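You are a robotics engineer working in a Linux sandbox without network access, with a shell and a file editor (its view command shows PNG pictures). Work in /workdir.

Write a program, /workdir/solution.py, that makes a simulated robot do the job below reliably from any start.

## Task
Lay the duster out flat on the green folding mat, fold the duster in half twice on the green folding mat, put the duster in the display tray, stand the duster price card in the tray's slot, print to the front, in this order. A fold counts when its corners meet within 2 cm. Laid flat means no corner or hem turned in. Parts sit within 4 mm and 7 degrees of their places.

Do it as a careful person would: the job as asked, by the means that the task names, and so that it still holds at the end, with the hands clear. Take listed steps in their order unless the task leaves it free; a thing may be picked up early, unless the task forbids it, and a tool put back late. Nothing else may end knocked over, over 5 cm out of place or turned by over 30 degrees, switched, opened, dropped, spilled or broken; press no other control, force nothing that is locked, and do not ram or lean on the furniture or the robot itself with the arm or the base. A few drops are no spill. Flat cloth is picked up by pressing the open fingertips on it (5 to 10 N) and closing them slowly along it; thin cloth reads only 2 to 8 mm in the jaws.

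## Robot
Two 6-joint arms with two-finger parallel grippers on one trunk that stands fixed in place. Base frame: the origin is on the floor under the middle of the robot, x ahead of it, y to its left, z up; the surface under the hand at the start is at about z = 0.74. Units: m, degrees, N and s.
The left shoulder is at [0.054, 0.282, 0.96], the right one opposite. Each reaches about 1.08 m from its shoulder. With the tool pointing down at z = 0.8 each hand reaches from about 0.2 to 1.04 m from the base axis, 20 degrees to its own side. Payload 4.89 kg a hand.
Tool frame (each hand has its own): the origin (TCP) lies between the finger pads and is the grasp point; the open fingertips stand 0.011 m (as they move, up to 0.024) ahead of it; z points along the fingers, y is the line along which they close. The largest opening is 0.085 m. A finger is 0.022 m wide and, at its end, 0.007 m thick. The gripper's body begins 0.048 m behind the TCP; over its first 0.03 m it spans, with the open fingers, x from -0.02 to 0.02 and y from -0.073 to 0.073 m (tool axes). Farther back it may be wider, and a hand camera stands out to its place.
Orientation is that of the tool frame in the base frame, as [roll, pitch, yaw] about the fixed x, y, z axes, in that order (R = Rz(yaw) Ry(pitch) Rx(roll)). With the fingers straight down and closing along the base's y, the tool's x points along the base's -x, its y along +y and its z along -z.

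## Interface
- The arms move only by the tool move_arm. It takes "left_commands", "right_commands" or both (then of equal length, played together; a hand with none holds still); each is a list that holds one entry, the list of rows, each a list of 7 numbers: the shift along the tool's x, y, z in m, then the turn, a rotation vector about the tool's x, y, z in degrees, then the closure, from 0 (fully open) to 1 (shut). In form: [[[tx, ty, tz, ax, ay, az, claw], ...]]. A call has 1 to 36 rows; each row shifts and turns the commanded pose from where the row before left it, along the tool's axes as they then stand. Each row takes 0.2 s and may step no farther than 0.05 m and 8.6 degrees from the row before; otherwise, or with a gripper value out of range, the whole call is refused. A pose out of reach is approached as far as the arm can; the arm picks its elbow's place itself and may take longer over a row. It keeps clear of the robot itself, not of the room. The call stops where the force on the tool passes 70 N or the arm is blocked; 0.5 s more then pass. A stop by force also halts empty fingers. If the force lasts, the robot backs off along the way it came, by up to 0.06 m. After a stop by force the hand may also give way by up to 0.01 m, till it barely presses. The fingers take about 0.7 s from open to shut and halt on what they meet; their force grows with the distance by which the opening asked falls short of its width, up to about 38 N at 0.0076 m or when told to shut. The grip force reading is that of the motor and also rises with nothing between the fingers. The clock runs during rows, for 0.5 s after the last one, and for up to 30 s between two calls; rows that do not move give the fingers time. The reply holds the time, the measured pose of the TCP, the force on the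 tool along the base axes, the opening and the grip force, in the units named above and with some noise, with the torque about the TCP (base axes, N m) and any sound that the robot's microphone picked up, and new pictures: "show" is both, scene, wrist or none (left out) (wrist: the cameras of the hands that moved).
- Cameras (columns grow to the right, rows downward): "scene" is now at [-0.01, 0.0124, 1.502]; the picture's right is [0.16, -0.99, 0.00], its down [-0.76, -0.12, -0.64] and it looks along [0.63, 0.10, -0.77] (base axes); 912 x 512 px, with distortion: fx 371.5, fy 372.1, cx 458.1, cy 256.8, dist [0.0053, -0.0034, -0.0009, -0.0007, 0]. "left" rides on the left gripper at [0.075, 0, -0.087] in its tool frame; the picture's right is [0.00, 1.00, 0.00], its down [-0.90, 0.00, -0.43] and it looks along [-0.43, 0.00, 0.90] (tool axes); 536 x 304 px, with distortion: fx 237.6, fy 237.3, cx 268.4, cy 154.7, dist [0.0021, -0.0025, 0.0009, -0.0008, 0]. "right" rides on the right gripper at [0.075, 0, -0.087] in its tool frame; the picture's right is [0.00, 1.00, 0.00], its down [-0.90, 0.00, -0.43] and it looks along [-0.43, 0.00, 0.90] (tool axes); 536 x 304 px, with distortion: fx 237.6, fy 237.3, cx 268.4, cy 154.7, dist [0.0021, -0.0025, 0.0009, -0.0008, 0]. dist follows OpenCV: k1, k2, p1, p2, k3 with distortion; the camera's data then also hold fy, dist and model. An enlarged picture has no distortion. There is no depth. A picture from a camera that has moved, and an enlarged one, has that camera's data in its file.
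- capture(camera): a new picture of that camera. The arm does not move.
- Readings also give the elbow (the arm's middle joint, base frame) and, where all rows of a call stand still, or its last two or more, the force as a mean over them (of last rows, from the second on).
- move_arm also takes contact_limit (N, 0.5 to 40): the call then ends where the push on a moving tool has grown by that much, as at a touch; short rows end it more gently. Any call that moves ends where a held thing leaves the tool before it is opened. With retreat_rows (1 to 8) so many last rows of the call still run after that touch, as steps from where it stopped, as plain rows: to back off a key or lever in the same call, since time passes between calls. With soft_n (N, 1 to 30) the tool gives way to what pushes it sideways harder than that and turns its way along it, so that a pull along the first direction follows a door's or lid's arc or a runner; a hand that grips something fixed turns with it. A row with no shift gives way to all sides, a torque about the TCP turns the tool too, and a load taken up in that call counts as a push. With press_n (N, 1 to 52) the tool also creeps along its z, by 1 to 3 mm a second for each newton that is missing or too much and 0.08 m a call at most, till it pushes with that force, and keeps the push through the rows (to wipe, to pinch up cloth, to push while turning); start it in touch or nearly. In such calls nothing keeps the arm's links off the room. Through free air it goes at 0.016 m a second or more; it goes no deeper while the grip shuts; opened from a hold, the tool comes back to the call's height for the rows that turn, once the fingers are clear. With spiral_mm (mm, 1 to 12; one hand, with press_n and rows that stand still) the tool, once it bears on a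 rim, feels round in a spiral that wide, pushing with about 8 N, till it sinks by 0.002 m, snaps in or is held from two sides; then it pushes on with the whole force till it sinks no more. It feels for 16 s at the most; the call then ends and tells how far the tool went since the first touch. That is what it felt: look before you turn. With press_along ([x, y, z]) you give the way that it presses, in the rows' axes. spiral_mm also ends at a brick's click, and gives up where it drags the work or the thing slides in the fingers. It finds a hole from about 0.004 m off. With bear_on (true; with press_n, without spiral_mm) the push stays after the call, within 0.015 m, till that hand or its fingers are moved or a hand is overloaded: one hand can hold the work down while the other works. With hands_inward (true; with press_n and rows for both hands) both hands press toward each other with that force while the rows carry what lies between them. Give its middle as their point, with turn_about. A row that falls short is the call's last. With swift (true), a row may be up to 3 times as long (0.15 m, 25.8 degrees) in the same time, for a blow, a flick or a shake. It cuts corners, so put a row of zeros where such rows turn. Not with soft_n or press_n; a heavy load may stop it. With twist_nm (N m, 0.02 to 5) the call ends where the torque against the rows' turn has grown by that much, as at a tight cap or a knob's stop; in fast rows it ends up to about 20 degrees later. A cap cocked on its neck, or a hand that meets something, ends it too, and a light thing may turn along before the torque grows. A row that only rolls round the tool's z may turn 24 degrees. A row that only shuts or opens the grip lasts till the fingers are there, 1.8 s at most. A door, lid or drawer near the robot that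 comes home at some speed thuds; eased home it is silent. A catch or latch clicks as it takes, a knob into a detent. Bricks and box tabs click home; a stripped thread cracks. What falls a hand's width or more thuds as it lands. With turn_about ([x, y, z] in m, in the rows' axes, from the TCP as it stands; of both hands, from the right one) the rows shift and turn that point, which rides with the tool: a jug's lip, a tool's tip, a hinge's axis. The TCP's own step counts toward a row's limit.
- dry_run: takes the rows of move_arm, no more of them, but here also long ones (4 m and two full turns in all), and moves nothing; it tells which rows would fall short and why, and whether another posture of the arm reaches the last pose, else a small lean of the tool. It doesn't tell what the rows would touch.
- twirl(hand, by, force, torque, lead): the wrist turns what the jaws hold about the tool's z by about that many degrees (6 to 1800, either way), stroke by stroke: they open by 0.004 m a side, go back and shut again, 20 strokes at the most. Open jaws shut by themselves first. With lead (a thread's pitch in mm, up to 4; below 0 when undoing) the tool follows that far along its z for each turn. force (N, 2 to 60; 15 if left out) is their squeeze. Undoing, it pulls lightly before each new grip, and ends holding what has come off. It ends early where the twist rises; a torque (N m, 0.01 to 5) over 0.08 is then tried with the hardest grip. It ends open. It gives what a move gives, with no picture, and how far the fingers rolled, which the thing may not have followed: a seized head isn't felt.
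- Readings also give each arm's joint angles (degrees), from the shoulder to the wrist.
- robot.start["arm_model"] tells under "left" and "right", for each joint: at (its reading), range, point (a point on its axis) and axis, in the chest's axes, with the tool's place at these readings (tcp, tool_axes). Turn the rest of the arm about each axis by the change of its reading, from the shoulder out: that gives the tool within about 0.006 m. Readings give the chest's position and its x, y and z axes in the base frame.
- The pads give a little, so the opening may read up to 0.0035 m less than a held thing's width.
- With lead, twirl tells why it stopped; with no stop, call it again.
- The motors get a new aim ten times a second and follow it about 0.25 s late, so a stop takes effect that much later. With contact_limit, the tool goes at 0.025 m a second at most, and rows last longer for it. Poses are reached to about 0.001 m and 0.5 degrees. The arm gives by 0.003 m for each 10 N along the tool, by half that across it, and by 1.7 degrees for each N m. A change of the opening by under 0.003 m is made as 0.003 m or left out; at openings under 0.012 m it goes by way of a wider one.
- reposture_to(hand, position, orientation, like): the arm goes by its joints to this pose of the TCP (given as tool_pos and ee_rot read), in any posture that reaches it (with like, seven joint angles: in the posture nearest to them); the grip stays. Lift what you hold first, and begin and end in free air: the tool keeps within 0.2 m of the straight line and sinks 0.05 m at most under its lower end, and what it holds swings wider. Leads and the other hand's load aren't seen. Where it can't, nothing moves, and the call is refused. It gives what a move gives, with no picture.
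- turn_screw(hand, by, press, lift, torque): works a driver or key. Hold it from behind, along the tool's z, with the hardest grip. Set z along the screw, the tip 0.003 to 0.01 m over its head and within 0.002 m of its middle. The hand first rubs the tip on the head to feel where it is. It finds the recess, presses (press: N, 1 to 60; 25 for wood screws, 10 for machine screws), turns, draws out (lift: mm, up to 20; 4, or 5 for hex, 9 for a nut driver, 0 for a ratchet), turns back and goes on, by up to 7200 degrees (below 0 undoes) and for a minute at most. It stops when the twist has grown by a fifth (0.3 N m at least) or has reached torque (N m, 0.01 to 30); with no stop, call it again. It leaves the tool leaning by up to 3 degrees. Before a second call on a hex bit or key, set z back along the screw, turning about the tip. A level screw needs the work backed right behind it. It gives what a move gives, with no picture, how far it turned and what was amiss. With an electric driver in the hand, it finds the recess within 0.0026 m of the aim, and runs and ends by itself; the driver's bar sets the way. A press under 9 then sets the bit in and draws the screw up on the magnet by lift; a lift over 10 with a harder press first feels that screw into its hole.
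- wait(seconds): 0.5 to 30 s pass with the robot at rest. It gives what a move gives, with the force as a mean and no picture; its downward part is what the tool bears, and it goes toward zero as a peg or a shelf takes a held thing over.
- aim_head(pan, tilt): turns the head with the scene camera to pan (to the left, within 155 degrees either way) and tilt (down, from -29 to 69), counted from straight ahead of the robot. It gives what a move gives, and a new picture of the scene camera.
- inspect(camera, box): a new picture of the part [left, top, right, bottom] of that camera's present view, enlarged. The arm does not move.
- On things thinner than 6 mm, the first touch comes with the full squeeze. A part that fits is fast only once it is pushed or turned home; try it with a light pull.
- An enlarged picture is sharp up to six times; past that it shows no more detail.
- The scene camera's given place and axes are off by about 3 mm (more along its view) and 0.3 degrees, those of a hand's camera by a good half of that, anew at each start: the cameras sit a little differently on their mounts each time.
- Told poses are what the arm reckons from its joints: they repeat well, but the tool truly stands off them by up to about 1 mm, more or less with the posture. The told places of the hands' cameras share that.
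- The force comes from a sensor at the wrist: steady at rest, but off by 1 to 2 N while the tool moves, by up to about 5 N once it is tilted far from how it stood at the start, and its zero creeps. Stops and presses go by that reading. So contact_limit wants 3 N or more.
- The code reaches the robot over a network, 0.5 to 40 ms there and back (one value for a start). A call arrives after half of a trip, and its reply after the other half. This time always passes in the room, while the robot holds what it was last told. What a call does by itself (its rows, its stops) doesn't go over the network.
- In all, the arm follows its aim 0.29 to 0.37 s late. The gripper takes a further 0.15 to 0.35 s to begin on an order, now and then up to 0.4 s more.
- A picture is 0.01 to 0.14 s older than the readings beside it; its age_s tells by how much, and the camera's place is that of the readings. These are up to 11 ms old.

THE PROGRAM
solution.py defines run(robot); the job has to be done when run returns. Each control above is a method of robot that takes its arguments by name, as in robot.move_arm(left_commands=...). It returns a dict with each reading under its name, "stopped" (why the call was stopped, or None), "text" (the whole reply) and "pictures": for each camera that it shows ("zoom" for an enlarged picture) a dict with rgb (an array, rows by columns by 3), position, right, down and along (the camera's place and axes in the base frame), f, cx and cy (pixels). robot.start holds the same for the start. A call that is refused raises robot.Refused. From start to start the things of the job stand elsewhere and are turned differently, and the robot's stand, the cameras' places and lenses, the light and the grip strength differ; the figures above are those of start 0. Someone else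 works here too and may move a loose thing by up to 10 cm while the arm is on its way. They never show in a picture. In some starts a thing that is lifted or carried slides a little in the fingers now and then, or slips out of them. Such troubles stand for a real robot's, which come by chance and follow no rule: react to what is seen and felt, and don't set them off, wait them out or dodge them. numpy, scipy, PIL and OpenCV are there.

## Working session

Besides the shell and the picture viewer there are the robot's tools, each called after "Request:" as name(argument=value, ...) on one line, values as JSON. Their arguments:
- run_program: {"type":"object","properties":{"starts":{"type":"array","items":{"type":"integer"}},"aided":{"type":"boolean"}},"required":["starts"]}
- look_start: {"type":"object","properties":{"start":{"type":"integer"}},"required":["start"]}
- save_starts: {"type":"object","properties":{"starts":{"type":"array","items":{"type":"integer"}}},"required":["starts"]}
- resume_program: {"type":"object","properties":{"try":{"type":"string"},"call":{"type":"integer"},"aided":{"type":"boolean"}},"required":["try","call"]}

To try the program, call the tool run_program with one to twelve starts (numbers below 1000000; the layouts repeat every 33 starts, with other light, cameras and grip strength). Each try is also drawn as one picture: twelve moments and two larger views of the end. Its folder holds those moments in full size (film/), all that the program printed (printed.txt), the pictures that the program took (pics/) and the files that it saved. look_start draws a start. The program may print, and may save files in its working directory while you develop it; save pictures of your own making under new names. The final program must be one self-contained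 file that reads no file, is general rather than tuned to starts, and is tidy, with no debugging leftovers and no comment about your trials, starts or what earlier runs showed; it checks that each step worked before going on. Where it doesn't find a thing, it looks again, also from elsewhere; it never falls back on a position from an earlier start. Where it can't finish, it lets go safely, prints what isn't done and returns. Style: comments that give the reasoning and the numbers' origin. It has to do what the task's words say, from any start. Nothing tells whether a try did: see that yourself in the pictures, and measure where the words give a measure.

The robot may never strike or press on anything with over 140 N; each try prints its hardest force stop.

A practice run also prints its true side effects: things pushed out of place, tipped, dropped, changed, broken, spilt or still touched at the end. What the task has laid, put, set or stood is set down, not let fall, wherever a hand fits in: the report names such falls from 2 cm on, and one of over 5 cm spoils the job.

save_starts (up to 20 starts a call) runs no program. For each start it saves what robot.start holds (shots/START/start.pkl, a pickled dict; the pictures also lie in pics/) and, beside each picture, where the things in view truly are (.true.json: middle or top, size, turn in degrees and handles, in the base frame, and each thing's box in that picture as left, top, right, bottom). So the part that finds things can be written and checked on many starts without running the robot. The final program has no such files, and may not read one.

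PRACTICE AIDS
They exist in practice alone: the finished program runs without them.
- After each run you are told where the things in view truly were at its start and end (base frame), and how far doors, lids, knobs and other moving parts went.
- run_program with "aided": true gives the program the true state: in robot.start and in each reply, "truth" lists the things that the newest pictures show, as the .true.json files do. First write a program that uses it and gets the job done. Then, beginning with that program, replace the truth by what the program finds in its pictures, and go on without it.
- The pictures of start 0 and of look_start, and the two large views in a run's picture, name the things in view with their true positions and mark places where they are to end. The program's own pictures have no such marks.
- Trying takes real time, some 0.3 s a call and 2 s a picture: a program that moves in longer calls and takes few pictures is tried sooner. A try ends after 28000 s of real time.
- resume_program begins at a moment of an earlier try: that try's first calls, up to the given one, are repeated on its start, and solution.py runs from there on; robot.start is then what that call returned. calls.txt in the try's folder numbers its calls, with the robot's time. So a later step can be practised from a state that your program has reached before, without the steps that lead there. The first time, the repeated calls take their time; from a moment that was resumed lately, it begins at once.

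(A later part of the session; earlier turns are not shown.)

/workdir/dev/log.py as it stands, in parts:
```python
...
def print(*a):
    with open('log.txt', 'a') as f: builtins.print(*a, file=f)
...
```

Request:
run_program(starts=[8,15,41,48,74,81,107,114,140,147,173,180], aided=true)

```text
start 8: the program ran to its end; ended at 53 s after 24 calls; force stops 0; side effects: none; picture: runs/068_start8/film.png
truly, at the start (base frame, m): duster middle [0.678, -0.558, 0.761], its own corners [[0.754, -0.514, 0.743], [0.636, -0.479, 0.743], [0.547, -0.58, 0.743], [0.772, -0.65, 0.742]], 37% lying open; green folding mat top [0.695, -0.453, 0.742], turned -180.0 degrees; tray top [0.355, -0.398, 0.744], turned -180.0 degrees; duster price card middle [0.357, -0.63, 0.782], turned -168.0 degrees; display tray middle [0.355, -0.404, 0.765], turned -180.0 degrees; card stand middle [0.357, -0.631, 0.752], turned -168.0 degrees
truly, at the end (base frame, m): duster middle [0.678, -0.558, 0.761], its own corners [[0.754, -0.514, 0.743], [0.636, -0.479, 0.743], [0.547, -0.58, 0.743], [0.772, -0.65, 0.742]], 37% lying open; green folding mat top [0.695, -0.453, 0.742], turned -180.0 degrees; tray top [0.355, -0.398, 0.744], turned -180.0 degrees; duster price card middle [0.357, -0.63, 0.782], turned -168.0 degrees; display tray middle [0.355, -0.404, 0.765], turned -180.0 degrees

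start 15: the program ran to its end; ended at 55 s after 28 calls; force stops 0; side effects: none; picture: runs/068_start15/film.png
truly, at the start (base frame, m): duster middle [0.707, -0.527, 0.758], its own corners [[0.768, -0.453, 0.743], [0.647, -0.464, 0.743], [0.569, -0.583, 0.743], [0.837, -0.609, 0.742]], 43% lying open; green folding mat top [0.745, -0.403, 0.742], turned -180.0 degrees; tray top [0.405, -0.348, 0.744], turned -180.0 degrees; duster price card middle [0.435, -0.538, 0.782], turned 157.0 degrees; card stand middle [0.434, -0.539, 0.752], turned 157.0 degrees; display tray middle [0.405, -0.354, 0.765], turned -180.0 degrees
truly, at the end (base frame, m): duster middle [0.707, -0.527, 0.758], its own corners [[0.768, -0.453, 0.743], [0.647, -0.464, 0.743], [0.569, -0.583, 0.743], [0.837, -0.609, 0.742]], 43% lying open; green folding mat top [0.745, -0.403, 0.742], turned -180.0 degrees; tray top [0.405, -0.348, 0.744], turned -180.0 degrees; duster price card middle [0.435, -0.538, 0.782], turned 157.0 degrees; display tray middle [0.405, -0.354, 0.765], turned -180.0 degrees

start 41: the program ran to its end; ended at 54 s after 25 calls; force stops 0; side effects: none; picture: runs/068_start41/film.png
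truly, at the start (base frame, m): duster middle [0.678, -0.558, 0.761], its own corners [[0.754, -0.514, 0.743], [0.636, -0.479, 0.743], [0.547, -0.58, 0.743], [0.772, -0.65, 0.742]], 37% lying open; green folding mat top [0.695, -0.453, 0.742], turned -180.0 degrees; tray top [0.355, -0.398, 0.744], turned -180.0 degrees; duster price card middle [0.357, -0.63, 0.782], turned -168.0 degrees; card stand middle [0.357, -0.631, 0.752], turned -168.0 degrees
truly, at the end (base frame, m): duster middle [0.678, -0.558, 0.761], its own corners [[0.754, -0.514, 0.743], [0.636, -0.479, 0.743], [0.547, -0.58, 0.743], [0.772, -0.65, 0.742]], 37% lying open; green folding mat top [0.695, -0.453, 0.742], turned -180.0 degrees; tray top [0.355, -0.398, 0.744], turned -180.0 degrees; duster price card middle [0.357, -0.63, 0.782], turned -168.0 degrees; display tray middle [0.355, -0.404, 0.765], turned -180.0 degrees

start 48: the program ran to its end; ended at 58 s after 29 calls; force stops 0; side effects: none; picture: runs/068_start48/film.png
truly, at the start (base frame, m): duster middle [0.707, -0.528, 0.758], its own corners [[0.768, -0.453, 0.743], [0.647, -0.465, 0.743], [0.568, -0.583, 0.743], [0.836, -0.609, 0.742]], 43% lying open; green folding mat top [0.745, -0.403, 0.742], turned -180.0 degrees; tray top [0.405, -0.348, 0.744], turned -180.0 degrees; duster price card middle [0.434, -0.538, 0.782], turned 157.0 degrees; card stand middle [0.434, -0.539, 0.752], turned 157.0 degrees; display tray middle [0.405, -0.354, 0.765], turned -180.0 degrees
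truly, at the end (base frame, m): duster middle [0.707, -0.528, 0.758], its own corners [[0.768, -0.453, 0.743], [0.647, -0.465, 0.743], [0.568, -0.583, 0.743], [0.836, -0.609, 0.742]], 43% lying open; green folding mat top [0.745, -0.403, 0.742], turned -180.0 degrees; tray top [0.405, -0.348, 0.744], turned -180.0 degrees; duster price card middle [0.434, -0.538, 0.782], turned 157.0 degrees; display tray middle [0.405, -0.354, 0.765], turned -180.0 degrees

start 74: the program ran to its end; ended at 87 s after 43 calls; force stops 0; side effects: none; picture: runs/068_start74/film.png
truly, at the start (base frame, m): duster middle [0.678, -0.558, 0.761], its own corners [[0.754, -0.514, 0.743], [0.636, -0.479, 0.743], [0.547, -0.58, 0.743], [0.772, -0.65, 0.742]], 37% lying open; green folding mat top [0.695, -0.453, 0.742], turned -180.0 degrees; tray top [0.355, -0.398, 0.744], turned -180.0 degrees; duster price card middle [0.357, -0.63, 0.782], turned -168.0 degrees; card stand middle [0.357, -0.631, 0.752], turned -168.0 degrees
truly, at the end (base frame, m): duster middle [0.564, -0.577, 0.758], its own corners [[0.685, -0.554, 0.743], [0.609, -0.544, 0.745], [0.608, -0.6, 0.743], [0.625, -0.689, 0.741]], 31% lying open; green folding mat top [0.695, -0.453, 0.742], turned -180.0 degrees; tray top [0.355, -0.398, 0.744], turned -180.0 degrees; duster price card middle [0.357, -0.63, 0.782], turned -168.0 degrees; display tray middle [0.355, -0.404, 0.765], turned -180.0 degrees

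start 81: the program ran to its end; ended at 83 s after 47 calls; force stops 0; side effects: none; picture: runs/068_start81/film.png
truly, at the start (base frame, m): duster middle [0.707, -0.527, 0.758], its own corners [[0.768, -0.453, 0.743], [0.647, -0.464, 0.743], [0.569, -0.583, 0.743], [0.837, -0.609, 0.742]], 43% lying open; green folding mat top [0.745, -0.403, 0.742], turned -180.0 degrees; tray top [0.405, -0.348, 0.744], turned -180.0 degrees; duster price card middle [0.435, -0.538, 0.782], turned 157.0 degrees; card stand middle [0.434, -0.539, 0.752], turned 157.0 degrees; display tray middle [0.405, -0.354, 0.765], turned -180.0 degrees
truly, at the end (base frame, m): duster middle [0.62, -0.548, 0.758], its own corners [[0.63, -0.448, 0.743], [0.712, -0.547, 0.772], [0.714, -0.617, 0.747], [0.662, -0.636, 0.747]], 23% lying open; green folding mat top [0.745, -0.403, 0.742], turned -180.0 degrees; tray top [0.405, -0.348, 0.744], turned -180.0 degrees; duster price card middle [0.435, -0.538, 0.782], turned 157.0 degrees; display tray middle [0.405, -0.354, 0.765], turned -180.0 degrees

start 107: the program ran to its end; ended at 22 s after 12 calls; force stops 0; side effects: none; picture: runs/068_start107/film.png
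truly, at the start (base frame, m): duster middle [0.678, -0.558, 0.761], its own corners [[0.754, -0.514, 0.743], [0.636, -0.479, 0.743], [0.547, -0.58, 0.743], [0.772, -0.65, 0.742]], 37% lying open; green folding mat top [0.695, -0.453, 0.742], turned -180.0 degrees; tray top [0.355, -0.398, 0.744], turned -180.0 degrees; duster price card middle [0.357, -0.63, 0.782], turned -168.0 degrees; card stand middle [0.357, -0.631, 0.752], turned -168.0 degrees
truly, at the end (base frame, m): duster middle [0.678, -0.558, 0.761], its own corners [[0.754, -0.514, 0.743], [0.635, -0.482, 0.743], [0.547, -0.58, 0.743], [0.772, -0.65, 0.742]], 37% lying open; green folding mat top [0.695, -0.453, 0.742], turned -180.0 degrees; tray top [0.355, -0.398, 0.744], turned -180.0 degrees; duster price card middle [0.357, -0.63, 0.782], turned -168.0 degrees; display tray middle [0.355, -0.404, 0.765], turned -180.0 degrees

start 114: the program ran to its end; ended at 40 s after 23 calls; force stops 0; side effects: none; picture: runs/068_start114/film.png
truly, at the start (base frame, m): duster middle [0.707, -0.527, 0.758], its own corners [[0.768, -0.453, 0.743], [0.647, -0.464, 0.743], [0.569, -0.583, 0.743], [0.837, -0.609, 0.742]], 43% lying open; green folding mat top [0.745, -0.403, 0.742], turned -180.0 degrees; tray top [0.405, -0.348, 0.744], turned -180.0 degrees; duster price card middle [0.435, -0.538, 0.782], turned 157.0 degrees; card stand middle [0.434, -0.539, 0.752], turned 157.0 degrees; display tray middle [0.405, -0.354, 0.765], turned -180.0 degrees
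truly, at the end (base frame, m): duster middle [0.707, -0.527, 0.758], its own corners [[0.768, -0.453, 0.743], [0.647, -0.464, 0.743], [0.569, -0.583, 0.743], [0.837, -0.609, 0.742]], 43% lying open; green folding mat top [0.745, -0.403, 0.742], turned -180.0 degrees; tray top [0.405, -0.348, 0.744], turned -180.0 degrees; duster price card middle [0.435, -0.538, 0.782], turned 157.0 degrees; display tray middle [0.405, -0.354, 0.765], turned -180.0 degrees

start 140: the program ran to its end; ended at 47 s after 29 calls; force stops 0; side effects: none; picture: runs/068_start140/film.png
truly, at the start (base frame, m): duster middle [0.678, -0.558, 0.761], its own corners [[0.754, -0.514, 0.743], [0.636, -0.479, 0.743], [0.547, -0.58, 0.743], [0.772, -0.65, 0.742]], 37% lying open; green folding mat top [0.695, -0.453, 0.742], turned -180.0 degrees; tray top [0.355, -0.398, 0.744], turned -180.0 degrees; duster price card middle [0.357, -0.63, 0.782], turned -168.0 degrees; card stand middle [0.357, -0.631, 0.752], turned -168.0 degrees
truly, at the end (base frame, m): duster middle [0.678, -0.558, 0.761], its own corners [[0.754, -0.514, 0.743], [0.636, -0.479, 0.743], [0.547, -0.58, 0.743], [0.772, -0.65, 0.742]], 37% lying open; green folding mat top [0.695, -0.453, 0.742], turned -180.0 degrees; tray top [0.355, -0.398, 0.744], turned -180.0 degrees; duster price card middle [0.357, -0.63, 0.782], turned -168.0 degrees; display tray middle [0.355, -0.404, 0.765], turned -180.0 degrees

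start 147: the program ran to its end; ended at 47 s after 29 calls; force stops 0; side effects: none; picture: runs/068_start147/film.png
truly, at the start (base frame, m): duster middle [0.707, -0.527, 0.758], its own corners [[0.768, -0.453, 0.743], [0.647, -0.464, 0.743], [0.569, -0.583, 0.743], [0.837, -0.609, 0.742]], 43% lying open; green folding mat top [0.745, -0.403, 0.742], turned -180.0 degrees; tray top [0.405, -0.348, 0.744], turned -180.0 degrees; duster price card middle [0.435, -0.538, 0.782], turned 157.0 degrees; card stand middle [0.434, -0.539, 0.752], turned 157.0 degrees
truly, at the end (base frame, m): duster middle [0.707, -0.527, 0.758], its own corners [[0.768, -0.453, 0.743], [0.647, -0.464, 0.743], [0.569, -0.583, 0.743], [0.837, -0.609, 0.742]], 43% lying open; green folding mat top [0.745, -0.403, 0.742], turned -180.0 degrees; tray top [0.405, -0.348, 0.744], turned -180.0 degrees; duster price card middle [0.435, -0.538, 0.782], turned 157.0 degrees; display tray middle [0.405, -0.354, 0.765], turned -180.0 degrees

start 173: the program ran to its end; ended at 26 s after 14 calls; force stops 2, the hardest at 135 N; side effects: none; picture: runs/068_start173/film.png
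truly, at the start (base frame, m): duster middle [0.678, -0.558, 0.761], its own corners [[0.754, -0.514, 0.743], [0.636, -0.479, 0.743], [0.547, -0.58, 0.743], [0.772, -0.65, 0.742]], 37% lying open; green folding mat top [0.695, -0.453, 0.742], turned -180.0 degrees; tray top [0.355, -0.398, 0.744], turned -180.0 degrees; duster price card middle [0.357, -0.63, 0.782], turned -168.0 degrees; card stand middle [0.357, -0.631, 0.752], turned -168.0 degrees
truly, at the end (base frame, m): duster middle [0.678, -0.558, 0.761], its own corners [[0.754, -0.514, 0.743], [0.636, -0.479, 0.743], [0.547, -0.58, 0.743], [0.772, -0.65, 0.742]], 37% lying open; green folding mat top [0.695, -0.453, 0.742], turned -180.0 degrees; tray top [0.355, -0.398, 0.744], turned -180.0 degrees; duster price card middle [0.357, -0.63, 0.782], turned -168.0 degrees; display tray middle [0.355, -0.404, 0.765], turned -180.0 degrees

start 180: the program ran to its end; ended at 44 s after 29 calls; force stops 2, the hardest at 121 N; side effects: none; picture: runs/068_start180/film.png
truly, at the start (base frame, m): duster middle [0.707, -0.527, 0.758], its own corners [[0.768, -0.453, 0.743], [0.647, -0.464, 0.743], [0.569, -0.583, 0.743], [0.837, -0.609, 0.742]], 43% lying open; green folding mat top [0.745, -0.403, 0.742], turned -180.0 degrees; tray top [0.405, -0.348, 0.744], turned -180.0 degrees; duster price card middle [0.435, -0.538, 0.782], turned 157.0 degrees; card stand middle [0.434, -0.539, 0.752], turned 157.0 degrees; display tray middle [0.405, -0.354, 0.765], turned -180.0 degrees
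truly, at the end (base frame, m): duster middle [0.707, -0.527, 0.758], its own corners [[0.768, -0.453, 0.743], [0.647, -0.464, 0.743], [0.569, -0.583, 0.743], [0.837, -0.609, 0.742]], 43% lying open; green folding mat top [0.745, -0.403, 0.742], turned -180.0 degrees; tray top [0.405, -0.348, 0.744], turned -180.0 degrees; duster price card middle [0.435, -0.538, 0.782], turned 157.0 degrees; display tray middle [0.405, -0.354, 0.765], turned -180.0 degrees
```

```bash
cd /workdir; for s in 8 15 41 48 74 81 107 114 140 147 173 180; do echo "== $s"; grep -v "^mat\|squeeze\|pressed\|^END\|offset\|tray red\| held" runs/068_start$s/log.txt | sed 's/array//g; s/np.float64//g; s/  */ /g; s/[()\x27]//g; s/\. /,/g' | cut -c1-190 | awk '/^ carry/{printf "%s", $0; next} {print}'; done
```

```text
== 8
group 0 8
JOB 0
 stance right, 180, [0., 0.] left, 180, [0., 0.]
 carry [ 0.03 -0.16 0.05 180.48] l, 180, [-0., 0.], 48 r, 180, [-0., 0.], 0
 carry [ 0.02 0.08 0.3 180,] dodge 0, 0, 45
 l, 180, [-5., 56.], 63 r, 180, [-0., -0.], -18
 carry [ 0.02 -0.23 0.01 180,] dodge 0, 0, 45
 l, 179, [ 0., 45.], 42 r, 180, [0., 0.], 5
OK
JOB 1
OK
== 15
group 0 15
JOB 0
 stance right, 180, [0., 0.] left, 180, [0., 0.]
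 carry [ 0.03 -0.16 0.05 180.6 ] l, 180, [-0., 0.], 43 r, -180, [-0., -0.], 3
 carry [ 0.02 0.08 0.3 180,] dodge 0, 0, 45
 l, 179, [-4., 51.], 57 r, 180, [-0., -0.], -14
 carry [ 0.02 -0.23 0.01 180,] dodge 0, 0, 45
 l, 179, [ 0., 45.], 35 r, 179, [ 0., -0.], 8
OK
JOB 1
OK
== 41
group 1 41
JOB 0
 stance right, 90, [0., 0.] left, 105, [-10., 36.]
 carry [-0.11 -0.02 0.05 89.97] l, 105, [-24., 23.], -38 r, 90, [-0., 0.], 68
 carry [ 0.02 0.08 0.3 180,] dodge 0, 0, 45
 l, -165, [-7., 58.], 80 r, 180, [ 0., -0.], -19
 carry [ 0.02 -0.23 0.01 180,] dodge 0, 0, 45
 l, -164, [-0., 45.], 58 r, -180, [-0., 0.], 4
OK
JOB 1
OK
== 48
group 1 48
JOB 0
 stance right, 90, [0., 0.] left, 105, [-10., 38.]
 carry [-0.11 -0.02 0.05 89.64] l, 105, [-24., 20.], -43 r, 90, [0., 0.], 73
 carry [ 0.02 0.08 0.3 180,] dodge 0, 0, 45
 l, -165, [-3., 50.], 72 r, -180, [-0., -0.], -14
 carry [ 0.02 -0.23 0.01 180,] dodge 0, 0, 45
 l, -165, [-0., 45.], 51 r, -180, [-0., -0.], 7
OK
JOB 1
OK
== 74
group 2 74
JOB 0
 stance left, 90, [0., 6.] right, 90, [0., 0.]
 carry [ 0.03 -0.03 0.18 90.26] l, 90, [-7., 9.], -50 r, 90, [0., 0.], 64
 carry [-0.02 -0.02 0.18 90,] l, 90, [-13., 13.], -51 r, 90, [-0., 0.], 64
 carry [ 0.09 -0.02 0.08 90,] l, 90, [-30., 0.], -44 r, 90, [-30., 0.], 54
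 carry [ 0.16 -0.02 0.01 90,] l, 90, [-25., -0.], -39 r, 89, [-26., 0.], 48
OK
JOB 1
 park left
OK
== 81
group 2 81
JOB 0
 stance left, 90, [0., 6.] right, -90, [0., 0.]
 carry [ 0.03 -0.03 0.18 90.35] l, 90, [-8., 7.], -54 r, -90, [-0., -0.], -110
 carry [-0.02 -0.02 0.18 90,] l, 90, [-13., 12.], -56 r, -90, [-0., -0.], -110
 carry [ 0.09 -0.02 0.08 90,] l, 90, [-30., 0.], -49 r, -91, [-30., -0.], -117
 carry [ 0.16 -0.02 0.01 90,] l, 90, [-20., 0.], -46 r, -91, [-20., 0.], -121
OK
JOB 1
 park left
OK
== 107
group 3 107
JOB 0
 bare -0.001 0
 bare 0.014 0
FAIL Setbackthe left hand cannot get at the duster there [fold_again, stance]
== 114
group 3 114
JOB 0
 bare -0.001 0
 bare 0.014 0
 stance right, 181, [30., 0.]
 REACH left row 4 row 4: the arm would meet the other arm; short by 0.013 m and 4.0 degrees
 MISS 0.24 [left]
 REACH left row 1 row 1: the arm would meet the other arm; short by 0.033 m and 7.0 degrees
 MISS 0.331 [left]
FAIL Setbacka hand did not get down to the duster [fold_again, touch_down]
 REACH left row 1 row 1: the arm would meet the other arm; short by 0.011 m and 0.0 degrees
 REACH right row 1 row 1: the arm would meet the other arm; short by 0.011 m and 0.0 degrees
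 MISS 0.071 [left, right]
== 140
group 4 140
JOB 0
 carry [ 0.1 -0.15 0.02 177.38] l, 179, [-13., 33.], 46 r, 179, [15., 31.], 16
 carry [ 0.1 -0.05 0.2 177.07] l, 178, [-18., 9.], 51 r, 178, [14., -1.], -10
 carry [ 0.1 0.05 0.18 180,] l, -179, [-32., 26.], 55 r, -179, [18., 0.], -19
 carry [ 0.1 -0.08 0.08 180,] l, -179, [-18., 21.], 52 r, -179, [18., 20.], 2
 carry [ 0.1 -0.15 0.01 180,] l, -179, [-18., 35.], 50 r, -179, [18., 35.], 17
OK
JOB 1
OK
== 147
group 4 147
JOB 0
 carry [ 0.1 -0.15 0.02 177.44] l, 178, [-13., 32.], 41 r, 178, [15., 31.], 20
 carry [ 0.1 -0.05 0.2 177.44] l, 179, [-17., 6.], 48 r, 178, [14., -0.], -4
 carry [ 0.1 0.05 0.18 180,] l, -179, [-31., 22.], 51 r, -179, [18., -0.], -13
 carry [ 0.1 -0.08 0.08 180,] l, -179, [-18., 20.], 47 r, -179, [18., 20.], 6
 carry [ 0.1 -0.15 0.01 180,] l, -179, [-18., 35.], 44 r, -179, [18., 35.], 20
OK
JOB 1
OK
== 173
group 5 173
JOB 0
 MOVE stopped in row 10 right hand: the force on the tool passed its limit at 135 N the readi [0.04, 0.04]
 MOVE stopped in row 3 right hand: the force on the tool passed its limit at 82 N the reading [0.04, 0.0404]
FAIL Setbacka hand did not get down to the duster [carry_to_tray, scoop, scoop, touch_down]
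JOB 1
OK
== 180
group 5 180
JOB 0
 carry [ 0.1 -0.15 0.02 -2.79] l, 178, [15., 31.], 29 r, 178, [-13., 33.], 20
 carry [ 0.1 -0.05 0.2 -2.69] l, 179, [-12., 32.], 42 r, 179, [-14., 1.], -8
 carry [ 0.34 0,0.22 -0,] l, -179, [ 5., 18.], 55 r, -179, [-14., -0.], -36
 carry [ 0.34 0.03 0.18 -0,] l, -179, [ 5., 20.], 56 r, -179, [-14., -0.], -43
 carry [ 0.34 -0.06 0.08 -0,] REACH right row 7 row 7: the arm would meet the robots body; short by 0.005 m and 0.0 degrees
 MISS 0.041 [left, right]
FAIL Setbackthe hands could not follow their way [carry_to_tray, drape, carry, carry]
 MOVE stopped in row 6 left hand: the force on the tool passed its limit at 121 N the reading [0.0853, 0.0856]
JOB 1
 park left
 MOVE stopped in row 3 right hand: the force on the tool passed its limit at 70 N the reading [0.0853, 0.0856]
OK
```

```bash
cd /workdir; ls runs/068_start173/film runs/068_start180/film | head -30 | tr '\n' ' '; cat runs/068_start173/calls.txt | cut -c1-160 | tail -9; cat runs/068_start180/calls.txt | cut -c1-160 | tail -12; python3 - <<'EOF'
from PIL import Image
import glob
a=sorted(glob.glob('/workdir/runs/068_start173/film/*'));b=sorted(glob.glob('/workdir/runs/068_start180/film/*'))
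fs=[a[5],a[6],a[7],b[3],b[7],b[8]]
ims=[Image.open(f).convert('RGB').resize((560,420)) for f in fs]
W=Image.new('RGB',(1680,840))
for k,i in enumerate(ims): W.paste(i,(k%3*560,k//3*420))
W.save('/workdir/view/v.png'); print(fs)
EOF
```

```text
runs/068_start173/film: 00_0s.png 01_0s.png 02_9s.png 03_9s.png 04_9s.png 05_15s.png 06_15s.png 07_22s.png 08_22s.png 09_22s.png 10_26s.png 11_26s.png  runs/068_start180/film: 00_0s.png 01_5s.png 02_5s.png 03_12s.png 04_17s.png 05_24s.png 06_24s.png 07_30s.png 08_36s.png 09_44s.png 10_44s.png 11_44s.png 6 11.4 s move_arm
7 12.7 s move_arm
8 15.2 s move_arm
9 15.7 s dry_run
10 18.2 s move_arm
11 19.7 s move_arm
12 22.2 s move_arm
13 23.3 s move_arm
14 26.2 s move_arm
18 26.2 s dry_run
19 28.2 s move_arm
20 30.3 s move_arm
21 31.6 s move_arm
22 33.2 s move_arm
23 33.8 s dry_run
24 34.8 s move_arm
25 36.5 s move_arm
26 37.9 s move_arm
27 40.4 s move_arm
28 41.5 s move_arm
29 44.3 s move_arm
['/workdir/runs/068_start173/film/05_15s.png', '/workdir/runs/068_start173/film/06_15s.png', '/workdir/runs/068_start173/film/07_22s.png', '/workdir/runs/068_start180/film/03_12s.png', '/workdir/runs/068_start180/film/07_30s.png', '/workdir/runs/068_start180/film/08_36s.png']
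```

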